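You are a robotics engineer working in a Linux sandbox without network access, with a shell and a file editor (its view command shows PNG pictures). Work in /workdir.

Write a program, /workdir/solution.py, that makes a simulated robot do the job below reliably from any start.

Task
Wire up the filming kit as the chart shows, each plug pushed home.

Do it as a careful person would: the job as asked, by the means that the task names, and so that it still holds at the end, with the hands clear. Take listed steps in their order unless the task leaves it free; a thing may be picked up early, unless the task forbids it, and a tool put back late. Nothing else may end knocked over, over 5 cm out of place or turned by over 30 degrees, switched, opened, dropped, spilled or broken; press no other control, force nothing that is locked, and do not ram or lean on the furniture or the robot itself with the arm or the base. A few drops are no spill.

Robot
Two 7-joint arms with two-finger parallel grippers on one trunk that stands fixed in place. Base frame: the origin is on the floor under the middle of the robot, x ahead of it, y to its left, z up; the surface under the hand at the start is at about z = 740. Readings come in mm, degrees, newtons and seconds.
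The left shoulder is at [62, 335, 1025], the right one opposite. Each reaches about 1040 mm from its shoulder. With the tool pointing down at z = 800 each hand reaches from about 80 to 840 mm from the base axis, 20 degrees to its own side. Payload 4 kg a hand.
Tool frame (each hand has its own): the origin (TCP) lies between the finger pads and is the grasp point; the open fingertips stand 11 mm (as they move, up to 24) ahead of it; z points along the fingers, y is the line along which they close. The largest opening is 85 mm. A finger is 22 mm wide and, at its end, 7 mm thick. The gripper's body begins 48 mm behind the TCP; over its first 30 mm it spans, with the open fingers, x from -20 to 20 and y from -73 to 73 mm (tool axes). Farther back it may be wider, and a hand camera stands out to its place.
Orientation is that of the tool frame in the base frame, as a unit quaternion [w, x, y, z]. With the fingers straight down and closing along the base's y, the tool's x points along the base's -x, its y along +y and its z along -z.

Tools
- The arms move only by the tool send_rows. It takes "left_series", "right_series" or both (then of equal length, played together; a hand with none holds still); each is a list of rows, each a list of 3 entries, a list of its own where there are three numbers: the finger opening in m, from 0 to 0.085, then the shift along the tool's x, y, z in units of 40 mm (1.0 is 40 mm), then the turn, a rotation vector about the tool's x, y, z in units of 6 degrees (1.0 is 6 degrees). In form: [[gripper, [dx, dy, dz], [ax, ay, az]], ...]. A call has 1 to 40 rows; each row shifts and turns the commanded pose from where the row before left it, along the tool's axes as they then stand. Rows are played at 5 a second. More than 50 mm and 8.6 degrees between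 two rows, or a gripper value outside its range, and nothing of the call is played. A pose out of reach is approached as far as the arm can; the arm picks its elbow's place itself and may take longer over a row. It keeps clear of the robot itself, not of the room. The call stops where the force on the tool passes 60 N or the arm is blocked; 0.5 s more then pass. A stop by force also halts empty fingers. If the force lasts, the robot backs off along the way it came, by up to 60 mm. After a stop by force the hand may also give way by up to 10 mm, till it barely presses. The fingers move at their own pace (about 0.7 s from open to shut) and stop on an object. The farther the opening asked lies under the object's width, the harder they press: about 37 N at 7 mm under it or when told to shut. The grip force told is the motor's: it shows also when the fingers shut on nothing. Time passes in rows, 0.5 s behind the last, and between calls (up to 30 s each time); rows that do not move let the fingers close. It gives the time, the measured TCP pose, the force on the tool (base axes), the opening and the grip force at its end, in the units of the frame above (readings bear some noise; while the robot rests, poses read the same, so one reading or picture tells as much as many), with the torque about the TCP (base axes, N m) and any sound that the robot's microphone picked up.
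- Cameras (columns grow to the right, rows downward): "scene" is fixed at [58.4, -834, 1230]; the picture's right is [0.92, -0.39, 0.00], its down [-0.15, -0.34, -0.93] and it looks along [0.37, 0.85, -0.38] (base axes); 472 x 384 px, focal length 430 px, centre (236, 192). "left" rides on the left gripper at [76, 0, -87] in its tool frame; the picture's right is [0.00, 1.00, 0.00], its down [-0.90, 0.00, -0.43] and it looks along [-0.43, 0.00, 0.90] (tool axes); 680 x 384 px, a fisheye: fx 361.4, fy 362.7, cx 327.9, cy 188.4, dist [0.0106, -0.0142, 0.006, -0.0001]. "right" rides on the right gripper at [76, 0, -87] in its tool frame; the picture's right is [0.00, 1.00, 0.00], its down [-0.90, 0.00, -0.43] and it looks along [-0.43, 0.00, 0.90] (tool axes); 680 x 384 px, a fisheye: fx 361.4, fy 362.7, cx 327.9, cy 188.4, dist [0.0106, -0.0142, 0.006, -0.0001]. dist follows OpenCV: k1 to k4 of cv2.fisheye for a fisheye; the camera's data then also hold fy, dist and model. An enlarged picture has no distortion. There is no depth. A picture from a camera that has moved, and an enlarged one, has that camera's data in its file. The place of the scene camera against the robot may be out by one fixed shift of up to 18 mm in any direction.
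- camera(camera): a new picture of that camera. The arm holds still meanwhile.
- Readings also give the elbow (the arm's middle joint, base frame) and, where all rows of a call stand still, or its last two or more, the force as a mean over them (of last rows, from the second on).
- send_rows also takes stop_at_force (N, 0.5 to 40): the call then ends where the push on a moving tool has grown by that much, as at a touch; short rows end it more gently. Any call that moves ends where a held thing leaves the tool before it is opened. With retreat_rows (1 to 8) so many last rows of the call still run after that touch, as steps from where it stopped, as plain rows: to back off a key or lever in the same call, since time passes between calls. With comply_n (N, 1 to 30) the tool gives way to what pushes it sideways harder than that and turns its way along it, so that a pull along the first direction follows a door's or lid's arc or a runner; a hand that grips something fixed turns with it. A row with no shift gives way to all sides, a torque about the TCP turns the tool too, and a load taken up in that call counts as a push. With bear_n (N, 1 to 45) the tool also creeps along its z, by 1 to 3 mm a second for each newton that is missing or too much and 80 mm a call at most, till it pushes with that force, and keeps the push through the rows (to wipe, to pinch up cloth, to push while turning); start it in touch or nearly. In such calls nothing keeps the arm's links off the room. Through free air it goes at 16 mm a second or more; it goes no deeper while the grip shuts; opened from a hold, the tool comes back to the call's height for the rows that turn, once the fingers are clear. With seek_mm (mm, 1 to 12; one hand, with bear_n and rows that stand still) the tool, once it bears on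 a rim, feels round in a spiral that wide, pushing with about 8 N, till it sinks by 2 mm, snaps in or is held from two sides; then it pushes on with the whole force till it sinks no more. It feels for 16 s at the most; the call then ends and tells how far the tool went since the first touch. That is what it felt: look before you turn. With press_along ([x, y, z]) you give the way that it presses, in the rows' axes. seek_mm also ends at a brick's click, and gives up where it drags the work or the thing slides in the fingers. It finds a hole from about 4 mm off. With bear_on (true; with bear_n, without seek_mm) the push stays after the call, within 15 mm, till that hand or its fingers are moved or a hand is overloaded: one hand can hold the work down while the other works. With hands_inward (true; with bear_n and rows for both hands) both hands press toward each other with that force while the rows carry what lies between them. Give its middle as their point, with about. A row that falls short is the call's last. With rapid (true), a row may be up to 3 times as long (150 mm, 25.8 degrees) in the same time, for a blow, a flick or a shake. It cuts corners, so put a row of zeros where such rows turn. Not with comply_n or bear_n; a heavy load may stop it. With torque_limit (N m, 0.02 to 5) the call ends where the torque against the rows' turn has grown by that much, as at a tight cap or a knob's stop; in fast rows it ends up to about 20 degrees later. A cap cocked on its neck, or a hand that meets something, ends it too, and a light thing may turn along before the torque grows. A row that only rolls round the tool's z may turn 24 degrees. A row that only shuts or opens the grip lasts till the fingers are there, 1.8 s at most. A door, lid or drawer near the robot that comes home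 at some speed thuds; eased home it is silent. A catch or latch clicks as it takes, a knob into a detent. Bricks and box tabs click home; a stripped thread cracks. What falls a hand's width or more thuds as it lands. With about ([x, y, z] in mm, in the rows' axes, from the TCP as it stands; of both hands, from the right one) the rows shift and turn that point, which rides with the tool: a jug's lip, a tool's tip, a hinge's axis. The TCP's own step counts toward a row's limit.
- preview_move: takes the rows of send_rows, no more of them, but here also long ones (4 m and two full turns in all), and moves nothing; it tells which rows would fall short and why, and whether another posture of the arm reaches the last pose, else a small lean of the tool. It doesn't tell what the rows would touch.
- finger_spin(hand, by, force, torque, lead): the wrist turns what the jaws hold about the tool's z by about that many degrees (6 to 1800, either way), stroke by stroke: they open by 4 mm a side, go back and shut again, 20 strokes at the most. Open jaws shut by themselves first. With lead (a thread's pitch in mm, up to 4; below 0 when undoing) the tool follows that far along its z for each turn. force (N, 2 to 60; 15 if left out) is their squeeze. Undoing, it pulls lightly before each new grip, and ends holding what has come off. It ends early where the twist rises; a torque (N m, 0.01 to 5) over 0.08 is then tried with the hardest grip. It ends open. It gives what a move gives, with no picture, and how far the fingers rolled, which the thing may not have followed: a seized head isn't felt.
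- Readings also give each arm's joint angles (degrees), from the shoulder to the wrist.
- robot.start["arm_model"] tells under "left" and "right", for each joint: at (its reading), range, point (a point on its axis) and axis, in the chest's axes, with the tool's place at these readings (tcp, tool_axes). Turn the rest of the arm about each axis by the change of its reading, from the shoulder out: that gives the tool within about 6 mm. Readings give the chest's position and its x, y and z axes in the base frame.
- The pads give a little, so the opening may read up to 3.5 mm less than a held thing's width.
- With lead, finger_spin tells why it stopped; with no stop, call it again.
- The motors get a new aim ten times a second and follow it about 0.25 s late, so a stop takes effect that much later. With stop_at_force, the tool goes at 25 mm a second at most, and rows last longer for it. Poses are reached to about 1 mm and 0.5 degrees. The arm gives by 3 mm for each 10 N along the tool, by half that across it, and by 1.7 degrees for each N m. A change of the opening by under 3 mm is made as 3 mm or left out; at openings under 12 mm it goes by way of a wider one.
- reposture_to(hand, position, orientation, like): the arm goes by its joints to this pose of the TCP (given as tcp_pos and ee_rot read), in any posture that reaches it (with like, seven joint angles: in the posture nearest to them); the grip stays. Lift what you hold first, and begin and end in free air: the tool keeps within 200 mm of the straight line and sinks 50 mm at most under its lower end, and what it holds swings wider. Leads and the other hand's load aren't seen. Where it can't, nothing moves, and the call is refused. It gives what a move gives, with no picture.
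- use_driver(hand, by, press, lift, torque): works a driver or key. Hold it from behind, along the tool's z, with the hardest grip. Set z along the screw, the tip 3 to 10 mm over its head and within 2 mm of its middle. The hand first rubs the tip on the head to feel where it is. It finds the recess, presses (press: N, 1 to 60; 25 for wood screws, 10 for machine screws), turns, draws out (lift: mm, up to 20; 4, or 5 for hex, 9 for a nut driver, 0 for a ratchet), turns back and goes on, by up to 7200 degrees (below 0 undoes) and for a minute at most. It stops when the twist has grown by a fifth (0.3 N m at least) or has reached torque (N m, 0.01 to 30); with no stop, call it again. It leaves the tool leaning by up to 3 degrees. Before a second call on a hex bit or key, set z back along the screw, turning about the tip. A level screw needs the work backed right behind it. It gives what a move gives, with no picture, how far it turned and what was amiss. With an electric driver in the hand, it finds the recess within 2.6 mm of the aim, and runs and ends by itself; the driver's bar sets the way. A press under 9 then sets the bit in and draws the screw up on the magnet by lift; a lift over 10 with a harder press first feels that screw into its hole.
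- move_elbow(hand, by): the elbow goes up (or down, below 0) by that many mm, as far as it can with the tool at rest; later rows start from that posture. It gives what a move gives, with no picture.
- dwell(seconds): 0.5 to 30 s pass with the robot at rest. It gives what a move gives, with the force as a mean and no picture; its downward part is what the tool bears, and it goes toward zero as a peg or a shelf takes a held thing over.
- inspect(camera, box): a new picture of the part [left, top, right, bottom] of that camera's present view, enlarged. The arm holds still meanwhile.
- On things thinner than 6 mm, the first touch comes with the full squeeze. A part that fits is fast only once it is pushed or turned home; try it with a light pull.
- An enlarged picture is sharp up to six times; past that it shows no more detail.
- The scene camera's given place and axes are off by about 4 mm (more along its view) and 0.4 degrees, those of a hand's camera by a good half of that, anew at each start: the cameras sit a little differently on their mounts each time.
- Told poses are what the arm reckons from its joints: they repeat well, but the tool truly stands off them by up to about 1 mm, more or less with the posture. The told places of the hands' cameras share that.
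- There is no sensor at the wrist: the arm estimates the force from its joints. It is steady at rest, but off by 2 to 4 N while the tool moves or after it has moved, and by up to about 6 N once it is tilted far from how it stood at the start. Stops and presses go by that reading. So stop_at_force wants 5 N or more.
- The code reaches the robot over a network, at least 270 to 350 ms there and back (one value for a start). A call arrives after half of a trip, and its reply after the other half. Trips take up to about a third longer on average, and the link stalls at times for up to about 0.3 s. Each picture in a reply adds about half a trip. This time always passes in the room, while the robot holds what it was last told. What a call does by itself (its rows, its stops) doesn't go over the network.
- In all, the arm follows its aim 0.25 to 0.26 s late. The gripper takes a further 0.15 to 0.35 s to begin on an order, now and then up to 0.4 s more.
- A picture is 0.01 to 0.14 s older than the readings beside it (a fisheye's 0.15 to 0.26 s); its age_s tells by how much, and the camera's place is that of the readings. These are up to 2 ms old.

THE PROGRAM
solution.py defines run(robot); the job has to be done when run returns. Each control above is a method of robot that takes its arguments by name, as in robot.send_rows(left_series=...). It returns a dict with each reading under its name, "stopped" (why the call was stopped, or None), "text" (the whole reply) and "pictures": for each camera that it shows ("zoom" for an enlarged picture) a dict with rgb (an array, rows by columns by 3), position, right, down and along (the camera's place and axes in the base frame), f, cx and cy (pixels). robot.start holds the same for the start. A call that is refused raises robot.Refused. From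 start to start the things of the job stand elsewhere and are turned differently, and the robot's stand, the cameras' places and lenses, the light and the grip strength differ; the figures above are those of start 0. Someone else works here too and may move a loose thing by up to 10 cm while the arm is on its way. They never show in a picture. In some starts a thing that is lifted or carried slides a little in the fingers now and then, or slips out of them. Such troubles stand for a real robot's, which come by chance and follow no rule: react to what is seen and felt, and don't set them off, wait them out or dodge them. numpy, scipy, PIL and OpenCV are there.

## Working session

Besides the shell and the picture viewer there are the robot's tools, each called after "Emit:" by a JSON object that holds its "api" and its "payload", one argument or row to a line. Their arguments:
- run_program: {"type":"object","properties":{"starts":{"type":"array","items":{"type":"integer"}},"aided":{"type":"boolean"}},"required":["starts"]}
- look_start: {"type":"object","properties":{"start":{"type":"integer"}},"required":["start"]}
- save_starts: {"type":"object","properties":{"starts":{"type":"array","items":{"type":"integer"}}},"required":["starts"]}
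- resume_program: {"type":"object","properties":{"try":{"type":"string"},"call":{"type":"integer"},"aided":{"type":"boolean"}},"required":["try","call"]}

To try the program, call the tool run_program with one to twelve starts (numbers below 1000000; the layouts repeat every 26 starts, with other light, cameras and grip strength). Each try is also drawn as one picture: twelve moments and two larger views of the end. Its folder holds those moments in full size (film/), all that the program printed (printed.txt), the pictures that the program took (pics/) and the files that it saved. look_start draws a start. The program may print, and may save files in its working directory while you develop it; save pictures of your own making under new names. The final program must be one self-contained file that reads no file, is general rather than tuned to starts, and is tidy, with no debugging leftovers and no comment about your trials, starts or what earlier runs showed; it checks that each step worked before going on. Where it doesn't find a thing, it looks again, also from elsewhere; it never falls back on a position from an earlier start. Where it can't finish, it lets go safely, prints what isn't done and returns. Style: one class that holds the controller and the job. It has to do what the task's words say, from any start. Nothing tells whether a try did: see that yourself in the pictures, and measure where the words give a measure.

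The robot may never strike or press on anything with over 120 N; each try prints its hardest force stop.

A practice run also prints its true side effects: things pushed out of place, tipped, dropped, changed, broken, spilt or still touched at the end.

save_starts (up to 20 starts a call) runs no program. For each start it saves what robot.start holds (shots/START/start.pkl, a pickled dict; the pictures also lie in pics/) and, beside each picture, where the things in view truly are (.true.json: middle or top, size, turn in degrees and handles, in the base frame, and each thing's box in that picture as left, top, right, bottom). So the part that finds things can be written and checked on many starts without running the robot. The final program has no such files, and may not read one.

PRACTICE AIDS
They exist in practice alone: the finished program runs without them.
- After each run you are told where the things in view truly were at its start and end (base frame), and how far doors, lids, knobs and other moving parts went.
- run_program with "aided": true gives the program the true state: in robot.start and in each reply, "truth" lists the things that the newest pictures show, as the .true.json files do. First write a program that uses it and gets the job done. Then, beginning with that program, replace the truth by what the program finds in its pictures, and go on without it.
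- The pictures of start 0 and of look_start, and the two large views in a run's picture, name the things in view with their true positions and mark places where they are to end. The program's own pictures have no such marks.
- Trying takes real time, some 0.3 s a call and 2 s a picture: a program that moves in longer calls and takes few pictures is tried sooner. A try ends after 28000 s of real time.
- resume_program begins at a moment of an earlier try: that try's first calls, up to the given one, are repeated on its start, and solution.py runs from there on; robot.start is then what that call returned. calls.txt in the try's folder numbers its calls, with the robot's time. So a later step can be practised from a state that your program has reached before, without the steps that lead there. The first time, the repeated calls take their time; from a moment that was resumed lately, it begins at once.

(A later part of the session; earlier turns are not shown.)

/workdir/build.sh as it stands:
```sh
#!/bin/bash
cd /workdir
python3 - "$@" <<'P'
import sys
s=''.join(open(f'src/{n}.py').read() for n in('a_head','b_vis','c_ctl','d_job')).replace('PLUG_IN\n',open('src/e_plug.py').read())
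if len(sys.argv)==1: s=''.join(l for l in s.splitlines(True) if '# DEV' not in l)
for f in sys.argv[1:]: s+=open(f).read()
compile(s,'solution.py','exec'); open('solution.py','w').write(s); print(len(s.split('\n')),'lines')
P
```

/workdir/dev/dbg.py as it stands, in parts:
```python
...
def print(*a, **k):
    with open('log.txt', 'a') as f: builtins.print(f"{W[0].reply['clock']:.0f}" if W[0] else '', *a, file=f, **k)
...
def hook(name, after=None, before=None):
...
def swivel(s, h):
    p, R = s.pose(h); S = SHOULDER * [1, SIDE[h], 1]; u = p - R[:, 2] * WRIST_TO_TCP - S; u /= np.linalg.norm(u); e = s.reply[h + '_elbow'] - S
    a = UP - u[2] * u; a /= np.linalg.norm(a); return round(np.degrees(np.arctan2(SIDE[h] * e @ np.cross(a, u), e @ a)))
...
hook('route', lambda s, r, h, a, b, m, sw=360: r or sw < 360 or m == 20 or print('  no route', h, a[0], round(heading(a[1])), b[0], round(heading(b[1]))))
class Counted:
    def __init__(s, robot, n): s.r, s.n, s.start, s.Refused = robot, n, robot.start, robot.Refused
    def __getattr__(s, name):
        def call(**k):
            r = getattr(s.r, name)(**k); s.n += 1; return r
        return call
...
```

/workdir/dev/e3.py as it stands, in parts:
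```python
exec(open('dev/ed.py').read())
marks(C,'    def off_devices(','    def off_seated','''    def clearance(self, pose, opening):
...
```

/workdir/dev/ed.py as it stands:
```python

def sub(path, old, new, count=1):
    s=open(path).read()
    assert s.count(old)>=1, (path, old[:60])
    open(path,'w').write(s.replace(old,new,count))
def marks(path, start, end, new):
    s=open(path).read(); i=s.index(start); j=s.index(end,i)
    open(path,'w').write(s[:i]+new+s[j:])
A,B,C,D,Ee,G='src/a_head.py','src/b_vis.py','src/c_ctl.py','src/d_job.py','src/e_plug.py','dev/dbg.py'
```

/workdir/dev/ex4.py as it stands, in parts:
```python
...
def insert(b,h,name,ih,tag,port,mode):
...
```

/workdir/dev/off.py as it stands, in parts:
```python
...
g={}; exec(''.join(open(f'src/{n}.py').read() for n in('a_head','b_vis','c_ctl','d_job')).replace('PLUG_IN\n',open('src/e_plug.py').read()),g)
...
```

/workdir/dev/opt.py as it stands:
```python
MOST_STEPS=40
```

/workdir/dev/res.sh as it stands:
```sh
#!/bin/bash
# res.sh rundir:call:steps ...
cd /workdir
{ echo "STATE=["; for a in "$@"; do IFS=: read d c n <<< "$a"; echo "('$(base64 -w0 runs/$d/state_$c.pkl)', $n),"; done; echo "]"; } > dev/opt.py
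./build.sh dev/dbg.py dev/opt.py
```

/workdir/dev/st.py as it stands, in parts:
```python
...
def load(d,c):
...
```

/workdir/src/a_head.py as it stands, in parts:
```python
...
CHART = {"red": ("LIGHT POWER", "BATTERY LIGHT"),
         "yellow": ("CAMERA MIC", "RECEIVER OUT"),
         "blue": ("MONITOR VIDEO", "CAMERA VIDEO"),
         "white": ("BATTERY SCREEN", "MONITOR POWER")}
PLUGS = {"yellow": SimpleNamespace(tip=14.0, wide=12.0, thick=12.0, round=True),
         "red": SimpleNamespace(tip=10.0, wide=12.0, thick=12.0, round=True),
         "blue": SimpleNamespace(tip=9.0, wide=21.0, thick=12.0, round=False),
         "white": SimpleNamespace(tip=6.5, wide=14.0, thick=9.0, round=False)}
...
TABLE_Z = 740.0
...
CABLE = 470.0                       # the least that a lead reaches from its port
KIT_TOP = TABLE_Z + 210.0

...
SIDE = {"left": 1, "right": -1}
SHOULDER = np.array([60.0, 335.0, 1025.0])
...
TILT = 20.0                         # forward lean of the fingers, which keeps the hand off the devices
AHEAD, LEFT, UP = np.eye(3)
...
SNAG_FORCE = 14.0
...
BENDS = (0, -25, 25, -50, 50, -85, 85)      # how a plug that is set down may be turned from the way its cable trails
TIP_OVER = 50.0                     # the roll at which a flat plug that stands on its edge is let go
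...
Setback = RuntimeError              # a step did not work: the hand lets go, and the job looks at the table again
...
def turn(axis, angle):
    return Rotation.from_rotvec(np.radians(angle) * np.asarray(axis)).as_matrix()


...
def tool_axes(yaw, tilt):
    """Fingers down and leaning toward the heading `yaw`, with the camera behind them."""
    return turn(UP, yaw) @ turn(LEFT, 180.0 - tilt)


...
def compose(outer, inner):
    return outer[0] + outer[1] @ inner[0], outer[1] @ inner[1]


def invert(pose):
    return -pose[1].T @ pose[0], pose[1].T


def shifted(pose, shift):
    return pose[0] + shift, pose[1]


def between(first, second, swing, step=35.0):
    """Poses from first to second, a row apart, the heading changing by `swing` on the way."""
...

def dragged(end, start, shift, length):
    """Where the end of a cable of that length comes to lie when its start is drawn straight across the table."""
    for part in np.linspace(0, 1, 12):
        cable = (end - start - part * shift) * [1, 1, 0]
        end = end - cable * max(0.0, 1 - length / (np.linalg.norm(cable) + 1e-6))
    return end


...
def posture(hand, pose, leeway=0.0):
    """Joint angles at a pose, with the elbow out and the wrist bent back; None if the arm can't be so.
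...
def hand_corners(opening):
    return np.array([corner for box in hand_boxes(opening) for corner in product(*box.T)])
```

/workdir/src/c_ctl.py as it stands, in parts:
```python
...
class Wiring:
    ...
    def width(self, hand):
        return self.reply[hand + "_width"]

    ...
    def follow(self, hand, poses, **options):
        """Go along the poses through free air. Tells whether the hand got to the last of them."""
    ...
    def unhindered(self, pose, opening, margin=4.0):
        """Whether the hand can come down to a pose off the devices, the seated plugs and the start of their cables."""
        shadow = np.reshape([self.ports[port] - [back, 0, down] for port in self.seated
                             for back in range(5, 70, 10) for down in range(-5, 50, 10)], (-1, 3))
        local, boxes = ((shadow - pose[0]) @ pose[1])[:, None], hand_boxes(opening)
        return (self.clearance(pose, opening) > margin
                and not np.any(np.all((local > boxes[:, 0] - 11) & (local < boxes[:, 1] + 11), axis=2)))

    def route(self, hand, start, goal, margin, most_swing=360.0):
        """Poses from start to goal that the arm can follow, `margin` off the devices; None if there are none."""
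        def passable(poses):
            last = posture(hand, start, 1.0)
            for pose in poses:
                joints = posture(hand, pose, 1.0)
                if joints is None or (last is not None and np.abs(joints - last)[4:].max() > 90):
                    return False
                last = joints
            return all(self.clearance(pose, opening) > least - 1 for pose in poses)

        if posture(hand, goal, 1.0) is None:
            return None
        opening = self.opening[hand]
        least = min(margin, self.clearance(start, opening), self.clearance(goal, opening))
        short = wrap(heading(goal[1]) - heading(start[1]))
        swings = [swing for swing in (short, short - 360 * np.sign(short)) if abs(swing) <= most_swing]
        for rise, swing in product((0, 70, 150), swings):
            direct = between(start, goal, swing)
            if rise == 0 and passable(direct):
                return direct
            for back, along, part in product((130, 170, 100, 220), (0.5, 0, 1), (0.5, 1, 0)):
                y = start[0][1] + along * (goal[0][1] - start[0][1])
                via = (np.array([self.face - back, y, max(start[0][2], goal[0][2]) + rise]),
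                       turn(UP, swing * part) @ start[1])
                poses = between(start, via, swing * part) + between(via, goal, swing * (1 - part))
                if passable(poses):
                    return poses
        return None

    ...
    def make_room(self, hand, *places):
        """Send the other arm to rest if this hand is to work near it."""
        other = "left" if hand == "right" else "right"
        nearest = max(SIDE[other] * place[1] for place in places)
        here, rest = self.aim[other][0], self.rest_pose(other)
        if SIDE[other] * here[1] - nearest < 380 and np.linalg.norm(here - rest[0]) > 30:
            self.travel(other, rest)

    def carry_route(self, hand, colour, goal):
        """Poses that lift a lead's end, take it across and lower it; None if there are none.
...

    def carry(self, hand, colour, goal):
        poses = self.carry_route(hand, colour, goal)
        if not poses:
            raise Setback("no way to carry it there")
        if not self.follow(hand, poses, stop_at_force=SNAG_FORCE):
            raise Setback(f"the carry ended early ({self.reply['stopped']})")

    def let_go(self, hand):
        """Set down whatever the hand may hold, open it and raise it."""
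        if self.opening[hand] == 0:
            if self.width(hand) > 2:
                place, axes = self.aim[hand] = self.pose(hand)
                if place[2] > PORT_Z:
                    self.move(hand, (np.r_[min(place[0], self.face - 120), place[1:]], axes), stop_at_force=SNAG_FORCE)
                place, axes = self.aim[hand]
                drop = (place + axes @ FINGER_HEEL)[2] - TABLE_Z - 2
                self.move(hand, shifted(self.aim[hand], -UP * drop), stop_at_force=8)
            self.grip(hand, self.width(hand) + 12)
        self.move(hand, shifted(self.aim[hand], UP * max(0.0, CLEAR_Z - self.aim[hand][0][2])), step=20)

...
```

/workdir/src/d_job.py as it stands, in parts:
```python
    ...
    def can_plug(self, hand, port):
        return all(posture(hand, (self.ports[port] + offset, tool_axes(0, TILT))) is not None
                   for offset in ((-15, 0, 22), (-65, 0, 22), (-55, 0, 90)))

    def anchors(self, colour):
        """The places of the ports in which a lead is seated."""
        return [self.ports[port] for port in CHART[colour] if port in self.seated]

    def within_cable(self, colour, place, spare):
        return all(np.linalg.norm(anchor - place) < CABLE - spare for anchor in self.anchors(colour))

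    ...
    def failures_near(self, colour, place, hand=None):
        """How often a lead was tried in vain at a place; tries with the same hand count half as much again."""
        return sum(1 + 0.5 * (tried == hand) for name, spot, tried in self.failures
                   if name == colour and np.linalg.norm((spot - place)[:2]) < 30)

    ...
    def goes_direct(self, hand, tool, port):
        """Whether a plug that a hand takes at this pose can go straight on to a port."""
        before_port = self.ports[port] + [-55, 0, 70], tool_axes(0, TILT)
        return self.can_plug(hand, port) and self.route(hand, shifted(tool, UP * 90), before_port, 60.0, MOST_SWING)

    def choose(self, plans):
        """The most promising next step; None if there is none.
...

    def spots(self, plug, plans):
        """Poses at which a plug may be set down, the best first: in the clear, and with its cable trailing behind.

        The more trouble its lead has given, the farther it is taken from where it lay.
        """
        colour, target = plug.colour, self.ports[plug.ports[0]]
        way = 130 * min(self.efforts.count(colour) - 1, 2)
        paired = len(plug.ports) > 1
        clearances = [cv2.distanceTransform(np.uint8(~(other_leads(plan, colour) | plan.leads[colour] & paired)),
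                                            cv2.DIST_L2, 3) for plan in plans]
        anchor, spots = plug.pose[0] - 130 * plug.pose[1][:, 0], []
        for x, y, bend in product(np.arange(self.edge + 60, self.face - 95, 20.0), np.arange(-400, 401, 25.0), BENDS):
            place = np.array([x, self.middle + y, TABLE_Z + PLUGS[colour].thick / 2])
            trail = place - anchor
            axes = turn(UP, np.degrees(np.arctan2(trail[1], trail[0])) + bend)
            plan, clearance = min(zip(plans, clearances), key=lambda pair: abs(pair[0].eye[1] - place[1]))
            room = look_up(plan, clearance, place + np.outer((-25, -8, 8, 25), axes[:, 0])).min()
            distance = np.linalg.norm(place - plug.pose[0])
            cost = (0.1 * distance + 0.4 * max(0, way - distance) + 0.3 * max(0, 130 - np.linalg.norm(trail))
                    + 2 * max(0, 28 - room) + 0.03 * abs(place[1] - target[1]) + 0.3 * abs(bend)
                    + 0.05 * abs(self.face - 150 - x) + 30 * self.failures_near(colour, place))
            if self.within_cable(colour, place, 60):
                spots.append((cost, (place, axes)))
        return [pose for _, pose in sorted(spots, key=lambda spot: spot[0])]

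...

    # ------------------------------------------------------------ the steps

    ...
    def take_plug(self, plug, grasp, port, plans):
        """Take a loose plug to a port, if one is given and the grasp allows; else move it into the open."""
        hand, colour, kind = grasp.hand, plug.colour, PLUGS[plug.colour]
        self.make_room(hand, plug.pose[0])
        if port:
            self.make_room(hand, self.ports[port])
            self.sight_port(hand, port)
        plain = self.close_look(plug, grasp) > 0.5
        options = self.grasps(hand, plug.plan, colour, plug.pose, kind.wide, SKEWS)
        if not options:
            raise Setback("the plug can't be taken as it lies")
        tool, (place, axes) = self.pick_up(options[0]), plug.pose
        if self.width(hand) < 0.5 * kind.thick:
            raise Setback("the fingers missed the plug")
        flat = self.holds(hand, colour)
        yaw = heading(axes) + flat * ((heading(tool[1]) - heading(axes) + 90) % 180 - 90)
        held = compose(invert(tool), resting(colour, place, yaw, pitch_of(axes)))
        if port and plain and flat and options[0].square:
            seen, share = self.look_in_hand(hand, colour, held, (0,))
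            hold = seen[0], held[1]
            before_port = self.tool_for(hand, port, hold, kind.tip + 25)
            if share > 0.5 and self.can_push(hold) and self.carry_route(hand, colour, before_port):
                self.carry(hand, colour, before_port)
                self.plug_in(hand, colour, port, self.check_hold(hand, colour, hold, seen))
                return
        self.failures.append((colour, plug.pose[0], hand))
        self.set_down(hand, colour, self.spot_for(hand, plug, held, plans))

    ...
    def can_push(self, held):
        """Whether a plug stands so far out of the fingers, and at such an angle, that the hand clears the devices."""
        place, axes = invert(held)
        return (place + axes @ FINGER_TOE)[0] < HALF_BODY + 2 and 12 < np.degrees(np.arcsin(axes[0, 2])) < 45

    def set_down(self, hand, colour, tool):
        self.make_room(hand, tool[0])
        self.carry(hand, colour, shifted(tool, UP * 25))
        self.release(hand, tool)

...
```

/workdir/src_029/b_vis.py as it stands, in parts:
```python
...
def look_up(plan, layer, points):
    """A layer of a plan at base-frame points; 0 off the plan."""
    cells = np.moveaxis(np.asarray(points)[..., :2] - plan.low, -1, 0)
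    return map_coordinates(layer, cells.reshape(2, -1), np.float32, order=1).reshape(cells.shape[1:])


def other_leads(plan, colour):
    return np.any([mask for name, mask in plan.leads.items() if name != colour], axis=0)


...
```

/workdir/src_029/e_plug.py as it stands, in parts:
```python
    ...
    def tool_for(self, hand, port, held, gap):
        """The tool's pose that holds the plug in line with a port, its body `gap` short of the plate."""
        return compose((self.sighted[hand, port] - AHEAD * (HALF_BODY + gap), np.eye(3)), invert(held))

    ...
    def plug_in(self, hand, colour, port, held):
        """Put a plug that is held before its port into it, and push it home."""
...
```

View /workdir/v/a.png

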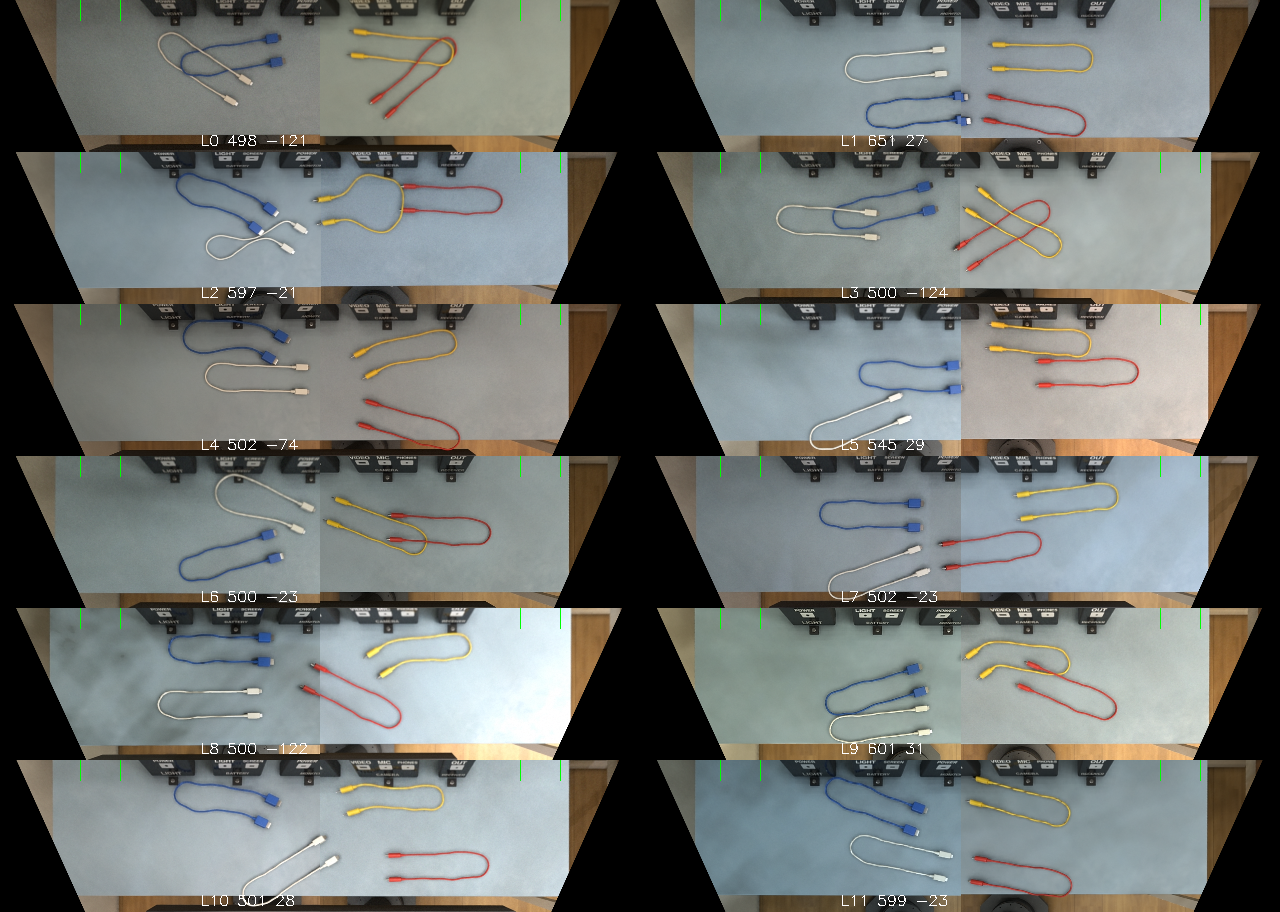

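```bash
cd /workdir && cat > /tmp/e1.py <<'E'
exec(open('dev/ed.py').read())
sub(A,'KIT_TOP = ','LEAD = 540.0                        # from a held plug to the far tip of its lead\nKIT_TOP = ')
sub(A,'HOVER = ','HANG_Z = TABLE_Z + LEAD + 40.0      # and that at which a lead hangs free from it\nHOVER = ')
sub(A,'def dragged(','''def aloft(hand, place):
    """The tool's pose at a place high over the table: it leans away from the shoulder, the more so the farther."""
    x, y, z = place - SHOULDER * [1, SIDE[hand], 1]
    tilt = TILT + 0.075 * max(0, z + 45) + 0.1 * max(0, np.hypot(x, y) - 600)
    return place, tool_axes(np.degrees(np.arctan2(y, x)), tilt)


def high_way(hand, *places):
    """Poses aloft, a row apart, on straight lines through the places."""
    return [aloft(hand, place) for start, goal in zip(places, places[1:])
            for place in np.linspace(start, goal, int(np.linalg.norm(goal - start) / 28) + 2)[1:]]


def dragged(''')
marks(C,'    def route(','        if posture(hand, goal, 1.0) is None','''    def passable(self, hand, poses, margin):
        """Whether the arm can follow the poses from the first of them on, `margin` off the devices."""
        last = posture(hand, poses[0], 1.0)
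        for pose in poses[1:]:
            joints = posture(hand, pose, 1.0)
            if joints is None or (last is not None and np.abs(joints - last)[4:].max() > 90):
                return False
            last = joints
        return all(self.clearance(pose, self.opening[hand]) > margin - 1 for pose in poses)

    def route(self, hand, start, goal, margin, most_swing=360.0):
        """Poses from start to goal that the arm can follow, `margin` off the devices; None if there are none."""
''')
sub(C,'''        opening = self.opening[hand]
        least = min(margin, self.clearance(start, opening), self.clearance(goal, opening))
''','''        least = min(margin, *(self.clearance(end, self.opening[hand]) for end in (start, goal)))
''')
sub(C,'passable(direct)','self.passable(hand, [start] + direct, least)')
sub(C,'if passable(poses)','if self.passable(hand, [start] + poses, least)')
marks(C,'    def carry(self','    def let_go','''    def lay_route(self, hand, lift, spot, corner, goal):
        """Poses that draw a lead up over `lift` till it hangs free, and lay it down from a spot round a corner."""
        start = self.aim[hand]
        lift = np.r_[self.face - 160, lift[1], TABLE_Z + 260]
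        lift[1] = SIDE[hand] * max(SIDE[hand] * lift[1], SHOULDER[1] - np.sqrt(720 ** 2 - (lift[0] - SHOULDER[0]) ** 2))
        high = high_way(hand, lift, np.r_[lift[:2], HANG_Z], np.r_[spot[:2], HANG_Z], spot + UP * LEAD,
                        corner + UP * (LEAD - np.linalg.norm(corner - spot)))
        if not self.passable(hand, high, 60.0):
            return None
        start_top, goal_top = shifted(start, UP * 70), shifted(goal, UP * 40)
        up, down = self.route(hand, start_top, high[0], 60.0), self.route(hand, high[-1], goal_top, 60.0, 120.0)
        return up and down and between(start, start_top, 0) + up + high[1:] + down + between(goal_top, goal, 0)

    def carry(self, hand, poses):
        if not self.follow(hand, poses, stop_at_force=SNAG_FORCE):
            raise Setback(f"the carry ended early ({self.reply['stopped']})")

''')
marks(D,'    def spots(','    # ------------------------------------------------------------ the steps','''    def room_gauge(self, plans, colour, own):
        """A function that tells how far a plug at a pose would lie from other leads, and from its `own` if asked."""
        def room(place, axes):
            plan, clearance = min(zip(plans, clearances), key=lambda pair: abs(pair[0].eye[1] - place[1]))
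            return look_up(plan, clearance, place + np.outer((-25, -8, 8, 25), axes[:, 0])).min()

        clearances = [cv2.distanceTransform(np.uint8(~(other_leads(plan, colour) | plan.leads[colour] & own)),
                                            cv2.DIST_L2, 3) for plan in plans]
        return room

    def handy(self, pose, ports):
        """Whether a plug that lay at about this pose could be taken straight to one of the ports."""
        place, axes = pose
        retakes = [(place + axes @ [-10, 0, 22] + shift, axes @ tool_axes(yaw, TILT))
                   for yaw, shift in product((0, -15, 15), (-15 * AHEAD, 15 * AHEAD, 120 * UP))]
        return (all(self.unhindered(retake, 45) for retake in retakes)
                and any(self.can_plug(hand, port) and all(posture(hand, retake) is not None for retake in retakes)
                        and self.goes_direct(hand, retakes[0], port) for hand, port in product(SIDE, ports)))

    def layouts(self, colour, port, plans):
        """Ways to lay a lead out toward a port, the best first: the spot where its far tip comes down, and a corner."""
        room, layouts = self.room_gauge(plans, colour, False), []
        other, y = next(name for name in CHART[colour] if name != port), self.ports[port][1]
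        for back, aside in product(np.arange(130, self.face - self.edge - 70, 20.0), np.arange(-440, 441, 20.0)):
            depth = (LEAD ** 2 - aside ** 2 - back ** 2) / (2 * (LEAD - back))
            spot, corner = np.array([[self.face - back, y + aside, TABLE_Z], [self.face - depth, y, TABLE_Z]])
            axes = turn(UP, np.degrees(np.arctan2(aside, depth - back)))
            pose = spot + axes @ [-25, 0, 6], axes
            if 120 < depth < self.face - self.edge - 40 and abs(spot[1] - self.middle) < 500:
                cost = (2 * max(0, 45 - room(*pose)) + 25 * (aside * (self.ports[other][1] - y) < 0)
                        + 0.1 * abs(back - 170) + 0.1 * abs(depth - 190) + 30 * self.failures_near(colour, spot))
                layouts.append((cost, pose, spot, corner))
        for _, pose, spot, corner in sorted(layouts, key=lambda layout: layout[0]):
            if self.handy(pose, [other]):
                yield spot, corner

    def way_to_port(self, hand, colour, port, held, plans):
        """Poses that bring a held plug before its port. A lead with no plug in yet is laid out afresh on the way."""
        goal = self.tool_for(hand, port, held, PLUGS[colour].tip + 25)
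        place, axes = compose(self.aim[hand], held)
        for spot, corner in () if self.anchors(colour) else self.layouts(colour, port, plans):
            poses = self.lay_route(hand, place - 120 * axes[:, 0], spot, corner, goal)
            if poses:
                return poses
        return self.carry_route(hand, colour, goal)

    def spots(self, plug, plans):
        """Poses at which a plug may be set down, the best first: in the clear, and with its cable trailing behind.

        The more trouble its lead has given, the farther it is taken from where it lay.
        """
        colour, target = plug.colour, self.ports[plug.ports[0]]
        way = 130 * min(self.efforts.count(colour) - 1, 2)
        room = self.room_gauge(plans, colour, len(plug.ports) > 1)
        anchor, spots = plug.pose[0] - 130 * plug.pose[1][:, 0], []
        for x, y, bend in product(np.arange(self.edge + 60, self.face - 95, 20.0), np.arange(-400, 401, 25.0), BENDS):
            place = np.array([x, self.middle + y, TABLE_Z + PLUGS[colour].thick / 2])
            trail = place - anchor
            axes = turn(UP, np.degrees(np.arctan2(trail[1], trail[0])) + bend)
            distance = np.linalg.norm(place - plug.pose[0])
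            cost = (0.1 * distance + 0.4 * max(0, way - distance) + 0.3 * max(0, 130 - np.linalg.norm(trail))
                    + 2 * max(0, 28 - room(place, axes)) + 0.03 * abs(place[1] - target[1]) + 0.3 * abs(bend)
                    + 0.05 * abs(self.face - 150 - x) + 30 * self.failures_near(colour, place))
            if self.within_cable(colour, place, 60):
                spots.append((cost, (place, axes)))
        return [pose for _, pose in sorted(spots, key=lambda spot: spot[0])]

    def spot_for(self, hand, plug, held, plans):
        """The tool's pose at which to set a plug down so that a hand can take it from there to a port."""
        kind = PLUGS[plug.colour]
        on_edge = not kind.round and abs(self.width(hand) - kind.thick) < 2
        rolls = np.array([1, -1]) * (-1) ** len(self.failures) * TIP_OVER if on_edge else [0.0]
        for (place, axes), roll in product(self.spots(plug, plans), rolls):
            tool = compose((place, axes @ turn(AHEAD, roll)), invert(held))
            lowest = (tool[0] + hand_corners(self.width(hand) + 14) @ tool[1].T)[:, 2].min()
            tool = shifted(tool, UP * max(0.0, TABLE_Z + 0.5 - lowest))
            if (all(posture(hand, shifted(tool, UP * rise)) is not None for rise in (0, 120))
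                    and self.unhindered(tool, 45) and self.handy((place, axes), plug.ports)
                    and self.carry_route(hand, plug.colour, shifted(tool, UP * 25))):
                return tool
        raise Setback("no room to set the plug down")

''')
marks(D,'            before_port = self.tool_for(hand, port, hold','                self.plug_in(','''            poses = share > 0.5 and self.can_push(hold) and self.way_to_port(hand, colour, port, hold, plans)
            if poses:
                self.make_room(hand, *(pose[0] for pose in poses))
                self.carry(hand, poses)
''')
sub(D,'self.carry(hand, colour, shifted(tool, UP * 25))','self.carry(hand, self.carry_route(hand, colour, shifted(tool, UP * 25)))')
s=open(G).read()
s=s.replace("class Counted:","""hook('lay_route', lambda s, r, h, lift, spot, corner, goal: r and print('  lay', h, lift[:2], spot[:2], corner[:2], len(r)))
SCENE = False
_carry = Wiring.carry
def carry(s, h, poses):
    if SCENE and max(p[0][2] for p in poses) > 1200:
        for k in range(0, len(poses), 9):
            _carry(s, h, poses[k:k + 9]); s.nscene = getattr(s, 'nscene', 0) + 1
            cv2.imwrite(f's{s.nscene:03d}.png', s.robot.camera(camera='scene')['pictures']['scene']['rgb'][:, :, ::-1])
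            print('   at', s.nscene, s.pose(h)[0], np.round(s.reply[h + '_joint angles']), swivel(s, h), s.reply[h + '_ft_force'])
    else: _carry(s, h, poses)
Wiring.carry = carry
class Counted:""")
open(G,'w').write(s)
E
python3 /tmp/e1.py && grep -n STEP runs/029_start{30,29,31,32,35,38}/log.txt | awk '{print $1,$3,$4,$6,$7}' | tr '\n' ';' | cut -c1-4000
```

```text
runs/029_start30/log.txt:4:37 z4 c6 'take_plug', 'blue',;runs/029_start30/log.txt:9:99 z8 c33 'take_plug', 'red',;runs/029_start30/log.txt:28:211 z15 c76 'drag_out', 'red',;runs/029_start30/log.txt:33:262 z18 c97 'drag_out', 'red',;runs/029_start30/log.txt:38:278 z21 c104 'take_plug', 'yellow',;runs/029_start30/log.txt:77:406 z29 c172 'take_plug', 'yellow',;runs/029_start30/log.txt:99:482 z36 c215 'drag_out', 'red',;runs/029_start30/log.txt:104:497 z39 c222 'take_plug', 'yellow',;runs/029_start30/log.txt:129:584 z47 c270 'drag_out', 'red',;runs/029_start30/log.txt:134:600 z50 c277 'take_plug', 'blue',;runs/029_start30/log.txt:169:724 z58 c342 'drag_out', 'red',;runs/029_start30/log.txt:174:749 z61 c350 'take_plug', 'blue',;runs/029_start30/log.txt:234:938 z68 c454 'drag_plug', 'white',;runs/029_start30/log.txt:239:994 z71 c477 'take_plug', 'blue',;runs/029_start30/log.txt:278:1110 z79 c544 'take_plug', 'blue',;runs/029_start30/log.txt:304:1192 z85 c590 'drag_out', 'red',;runs/029_start30/log.txt:309:1209 z88 c598 'take_plug', 'white',;runs/029_start30/log.txt:328:1296 z96 c641 'drag_out', 'red',;runs/029_start30/log.txt:333:1310 z99 c648 'drag_plug', 'white',;runs/029_start30/log.txt:338:1368 z102 c670 'drag_plug', 'white',;runs/029_start30/log.txt:343:1426 z105 c693 'take_plug', 'white',;runs/029_start30/log.txt:361:1508 z113 c735 'drag_out', 'red',;runs/029_start30/log.txt:366:1523 z116 c742 'drag_out',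 'red',;runs/029_start30/log.txt:371:1537 z119 c749 'drag_out', 'red',;runs/029_start30/log.txt:376:1561 z122 c757 'drag_out', 'red',;runs/029_start30/log.txt:381:1576 z125 c764 'drag_out', 'red',;runs/029_start30/log.txt:386:1591 z128 c771 'drag_out', 'red',;runs/029_start30/log.txt:391:1615 z131 c779 'drag_out', 'red',;runs/029_start30/log.txt:396:1638 z134 c787 'drag_out', 'red',;runs/029_start30/log.txt:401:1653 z137 c794 'drag_out', 'red',;runs/029_start30/log.txt:406:1678 z140 c802 'drag_out', 'red',;runs/029_start30/log.txt:411:1692 z143 c809 'drag_out', 'red',;runs/029_start30/log.txt:416:1716 z146 c817 'drag_out', 'red',;runs/029_start30/log.txt:421:1731 z149 c824 'drag_out', 'red',;runs/029_start30/log.txt:426:1746 z152 c831 'drag_out', 'red',;runs/029_start30/log.txt:431:1761 z155 c838 'drag_out', 'red',;runs/029_start30/log.txt:436:1775 z158 c845 'drag_out', 'red',;runs/029_start30/log.txt:441:1799 z161 c853 'drag_out', 'red',;runs/029_start30/log.txt:446:1815 z164 c860 'drag_out', 'red',;runs/029_start30/log.txt:457:1868 z167 c880 'drag_out', 'red',;runs/029_start29/log.txt:4:37 z4 c6 'take_plug', 'blue',;runs/029_start29/log.txt:9:140 z8 c36 'take_plug', 'red',;runs/029_start29/log.txt:30:256 z16 c81 'drag_out', 'red',;runs/029_start29/log.txt:35:325 z19 c102 'take_plug', 'red',;runs/029_start29/log.txt:58:422 z27 c148 'take_plug', 'yellow',;runs/029_start29/log.txt:65:478 z32 c176 'drag_plug', 'yellow',;runs/029_start29/log.txt:72:518 z35 c197 'take_plug', 'blue',;runs/029_start29/log.txt:91:616 z43 c246 'take_plug', 'yellow',;runs/029_start29/log.txt:97:674 z47 c270 'take_plug', 'yellow',;runs/029_start29/log.txt:118:777 z54 c313 'drag_plug', 'yellow',;runs/029_start29/log.txt:129:843 z57 c336 'take_plug', 'yellow',;runs/029_start29/log.txt:134:902 z61 c359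 'take_plug', 'yellow',;runs/029_start29/log.txt:144:971 z65 c383 'take_plug', 'blue',;runs/029_start29/log.txt:150:1042 z70 c417 'take_plug', 'yellow',;runs/029_start29/log.txt:159:1111 z74 c441 'take_plug', 'blue',;runs/029_start29/log.txt:165:1183 z78 c471 'take_plug', 'yellow',;runs/029_start29/log.txt:176:1257 z84 c498 'take_plug', 'yellow',;runs/029_start29/log.txt:181:1332 z88 c522 'take_plug', 'yellow',;runs/029_start29/log.txt:191:1412 z93 c547 'drag_plug', 'blue',;runs/029_start29/log.txt:196:1472 z96 c572 'take_plug', 'white',;runs/029_start29/log.txt:215:1560 z104 c615 'take_plug', 'yellow',;runs/029_start29/log.txt:220:1621 z108 c639 'take_plug', 'yellow',;runs/029_start29/log.txt:230:1691 z113 c664 'drag_plug', 'white',;runs/029_start29/log.txt:
```

```bash
cd /workdir && cat > dev/lay.py <<'E'
import sys; sys.path.insert(0,'dev')
from st import *
for a in sys.argv[1:]:
    d,*cs=a.split(':')
    for c in cs or re.findall(r'STEP z\d+ c(\d+)',open(f'runs/{d}/log.txt').read()):
        w,plans=load(d,int(c)); s=w.choose(plans)
        if not(s and s.action.__name__=='take_plug' and s.arguments[2]) or w.anchors(s.mark[0]): continue
        plug,grasp,port=s.arguments[:3]; h=grasp.hand; w.aim={h:grasp.tool}; w.opening[h]=0; w.sighted[h,port]=w.ports[port]
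        held=g['compose'](g['invert'](grasp.tool),plug.pose); t=time.time(); old=w.lay_route; n=[0]
        def lr(*a):
            r=old(*a); n[0]+=1
            if r: print('spot',a[2][:2]-[w.face,w.middle],'corner',a[3][:2]-[w.face,w.middle],'tries',n[0],end=' ')
            return r
        w.lay_route=lr; print(d,c,plug.colour,h,port,round(w.face),round(w.middle),end=' ')
        r=w.way_to_port(h,plug.colour,port,held,plans); print(r and len(r),n,round(time.time()-t,1))
E
python3 dev/lay.py 029_start30:33:104:277:598 029_start29:36 029_start31 029_start32:6:314 029_start35
```

```text
029_start30 33 red left LIGHT POWER 502 -74 spot [-210.   68.] corner [-239.  368.] tries 1 71 [1] 0.0
029_start30 104 yellow right RECEIVER OUT 502 -74 spot [-130.   -8.] corner [-210. -328.] tries 5 60 [5] 0.2
029_start30 277 blue left CAMERA VIDEO 502 -74 spot [-210.  183.] corner [-239. -117.] tries 1 59 [1] 0.2
029_start30 598 white left MONITOR POWER 502 -74 spot [-170.  340.] corner [-249.   60.] tries 1 58 [1] 0.0
029_start29 36 red right LIGHT POWER 500 -124 spot [-150.    8.] corner [-179.  368.] tries 1 64 [1] 0.0
029_start31 6 red left LIGHT POWER 545 29 spot [-210.   45.] corner [-220.  365.] tries 1 75 [1] 0.0
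029_start31 97 red left LIGHT POWER 545 29 spot [-210.   45.] corner [-220.  365.] tries 1 59 [1] 0.0
029_start31 194 yellow right CAMERA MIC 545 29 spot [-210.  112.] corner [-256. -168.] tries 1 60 [1] 0.1
029_start31 338 blue left MONITOR VIDEO 545 29 spot [-210. -288.] corner [-256.   -8.] tries 1 64 [1] 0.0
029_start31 427 white left BATTERY SCREEN 545 29 spot [-170. -185.] corner [-180.  175.] tries 1 69 [1] 0.0
029_start32 6 red right BATTERY LIGHT 500 -23 spot [-210. -105.] corner [-200.  235.] tries 1 65 [1] 0.0
029_start32 314 white left MONITOR POWER 500 -23 spot [-190.  401.] corner [-200.   61.] tries 1 63 [1] 0.0
029_start35 6 red left LIGHT POWER 601 31 spot [-190.  -14.] corner [-159.  366.] tries 1 70 [1] 0.0
029_start35 172 yellow right CAMERA MIC 601 31 spot [-130. -487.] corner [-210. -167.] tries 1 71 [1] 0.1
029_start35 293 blue left MONITOR VIDEO 601 31 spot [-150. -388.] corner [-160.   -8.] tries 1 71 [1] 0.0
029_start35 384 white left MONITOR POWER 601 31 spot [-210. -218.] corner [-256.   62.] tries 1 65 [1] 0.1
```

```bash
cd /workdir && dev/res.sh 029_start30:33:2 029_start29:36:2 029_start31:194:2 029_start32:314:2 && echo "SCENE=True" >> solution.py
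```

```text
1500 lines
```

Emit:
{"api": "resume_program", "payload": {
  "try": "029_start30",
  "call": 33
}}

```text
start 30: the program ran to its end; ended at 347 s after 113 calls; force stops 0; side effects: none; picture: runs/030_start30/film.png
truly, at the start (base frame, mm): red lead middle [227.0, -324.0, 743.0]; red plug middle [237.0, -186.0, 746.0], turned -17.0 degrees; red plug middle [295.0, -203.0, 746.0], turned -17.0 degrees; white lead middle [357.0, 116.0, 743.0]; white plug middle [322.0, -17.0, 744.0], turned 178.0 degrees; white plug middle [382.0, -19.0, 744.0], turned 178.0 degrees; blue lead middle [461.0, 173.0, 744.0]; blue plug middle [406.0, 61.0, 746.0], turned 149.0 degrees; blue plug middle [457.0, 30.0, 746.0], turned 149.0 degrees; yellow lead middle [434.0, -315.0, 743.0]; yellow plug middle [365.0, -200.0, 746.0], turned 28.0 degrees; yellow plug middle [418.0, -171.0, 746.0], turned 28.0 degrees; wiring chart middle [706.0, -120.0, 873.0], turned -72.0 degrees
truly, at the end (base frame, mm): red lead middle [358.0, 226.0, 777.0]; red plug middle [485.0, 165.0, 791.0], turned 88.0 degrees; red plug middle [485.0, 295.0, 790.0], turned -90.0 degrees; white lead middle [357.0, 116.0, 743.0]; white plug middle [322.0, -17.0, 744.0], turned 178.0 degrees; white plug middle [382.0, -19.0, 744.0], turned 178.0 degrees; blue lead middle [433.0, 66.0, 746.0]; blue plug middle [398.0, 17.0, 746.0], turned 166.0 degrees; blue plug middle [345.0, -96.0, 747.0], turned 141.0 degrees; yellow lead middle [434.0, -315.0, 743.0]; yellow plug middle [365.0, -200.0, 746.0], turned 28.0 degrees; yellow plug middle [418.0, -171.0, 746.0], turned 28.0 degrees
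347 Not done: no plug is home in CAMERA MIC, RECEIVER OUT, MONITOR VIDEO, CAMERA VIDEO, BATTERY SCREEN, MONITO
```

```bash
cd /workdir && grep -v push runs/030_start30/log.txt | cut -c1-220; cat > dev/sc.py <<'E'
import sys,glob,cv2,numpy as np
ims=[cv2.imread(f) for d in sys.argv[1:] for f in sorted(glob.glob(f'runs/{d}/s0*.png'))]
while len(ims)%4: ims.append(ims[0]*0)
cv2.imwrite('v/b.png',np.vstack([np.hstack(ims[i:i+4]) for i in range(0,len(ims),4)]))
E
python3 dev/sc.py 030_start30; python3 dev/plans.py 030_start30
```

```text
92 resumed 92.3
99 STEP z8 c33 (21, 'take_plug', 'red', array([ 297., -202.,  746.]), 'left') edge 203.5
99   take left head 75 score 0.99 LIGHT POWER
109   port z9 [509.2 295.8 790. ] [6.7 1.2 0. ]
114   close z10 [ 295.7 -202.9  746. ] [73.8  0.   0. ] sh 1.00 
135   down w 11.9 yaw 59 tilt 20 open 32 cost 8 sq True [-0.7  0.4  0.1]  [  57.   74.  -55.   53. -118.  -93. -159.] 54
135   inhand z11 w 11.9 [-12.2  -0.6  27.4] d [ 9.6  0.2 -0. ] [-0.2 -3.3  0. ] sh 0.96 [ 300.2 -194.4  754.2] 
135   lay left [ 238.2 -297.2] [292.5  -5.4] [263.9 294.6] 70
142    at 1 [ 306.9 -239.9  906.8] [  57.   62.  -59.   58. -110.  -95. -122.] 53 [-0.6, 0.3, 1.7]
148    at 2 [ 334.  -283.6  996.6] [  39.   54.  -75.   76. -100.  -74.  -68.] 59 [-0.7, 0.5, 0.5]
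157    at 3 [ 342.5 -297.8 1186.8] [  29.   46.  -90.   68. -105.  -69.  -38.] 66 [-1.2, -0.2, 0.8]
168    at 4 [ 324.2 -191.4 1319.5] [  18.   34. -102.   62. -115.  -82.  -32.] 65 [-0.5, 1.0, 1.2]
179    at 5 [ 292.    -5.2 1279.5] [ -21.   35. -137.   90. -121.  -88.  -48.] 67 [-1.9, 0.3, 1.7]
190    at 6 [ 275.7  163.8 1110.1] [ -41.   47. -149.  120. -129.  -92.  -71.] 79 [0.9, 0.0, 0.3]
201    at 7 [313.3 295.2 942.4] [ -53.   57. -130.  141. -120.  -86.  -92.] 87 [-0.8, 1.3, 1.3]
210    at 8 [437.8 295.7 812.2] [-41.  76. -95. 136. -83. -85. -96.] 84 [1.3, -0.1, 1.4]
210   inhand z12 w 11.6 [-10.9   0.4  26.9] d [-1.4  1.   0.1] [ 0.5 -1.5 -0. ] sh 0.91 [457.2 296.1 790.6] 
218    lined [-13.3  -0.3   0.5] [ 0.   0.2 -0.4]
242   gap LIGHT POWER 0.01 z13 
251 STEP z15 c94 (13, 'take_plug', 'red', array([264.,  59., 746.]), 'left') edge 203.0
251   take left head -75 score 0.94 BATTERY LIGHT
261   port z16 [508.2 166.  790. ] [5.7 4.3 0. ]
268   close z18 [262.9  67.5 746. ] [-74.8   0.    0. ] sh 0.81 
294   down w 11.9 yaw -105 tilt 20 open 39 cost 12 sq True [ 0.2 -0.3  0.1]  [-15.  84. -92. 137. -90. -68. -18.] 88
294   inhand z19 w 11.9 [-15.4  -0.9  28.7] d [13.5 -0.8  0. ] [ 0.5 -1.7  0. ] sh 0.86 [258.9  54.9 753.5] 
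308   inhand z20 w 11.9 [-17.2   0.4  29.3] d [ 1.9  1.3 -0.1] [-0.5 -2.1  0.1] sh 0.86 [459.9 166.7 790.2] 
315    lined [-13.3  -0.5   0.6] [ 0.   0.3 -0.9]
339   gap BATTERY LIGHT -1.21 z21 
347 Not done: no plug is home in CAMERA MIC, RECEIVER OUT, MONITOR VIDEO, CAMERA VIDEO, BATTERY SCREEN, MONITOR POWER.
2
```

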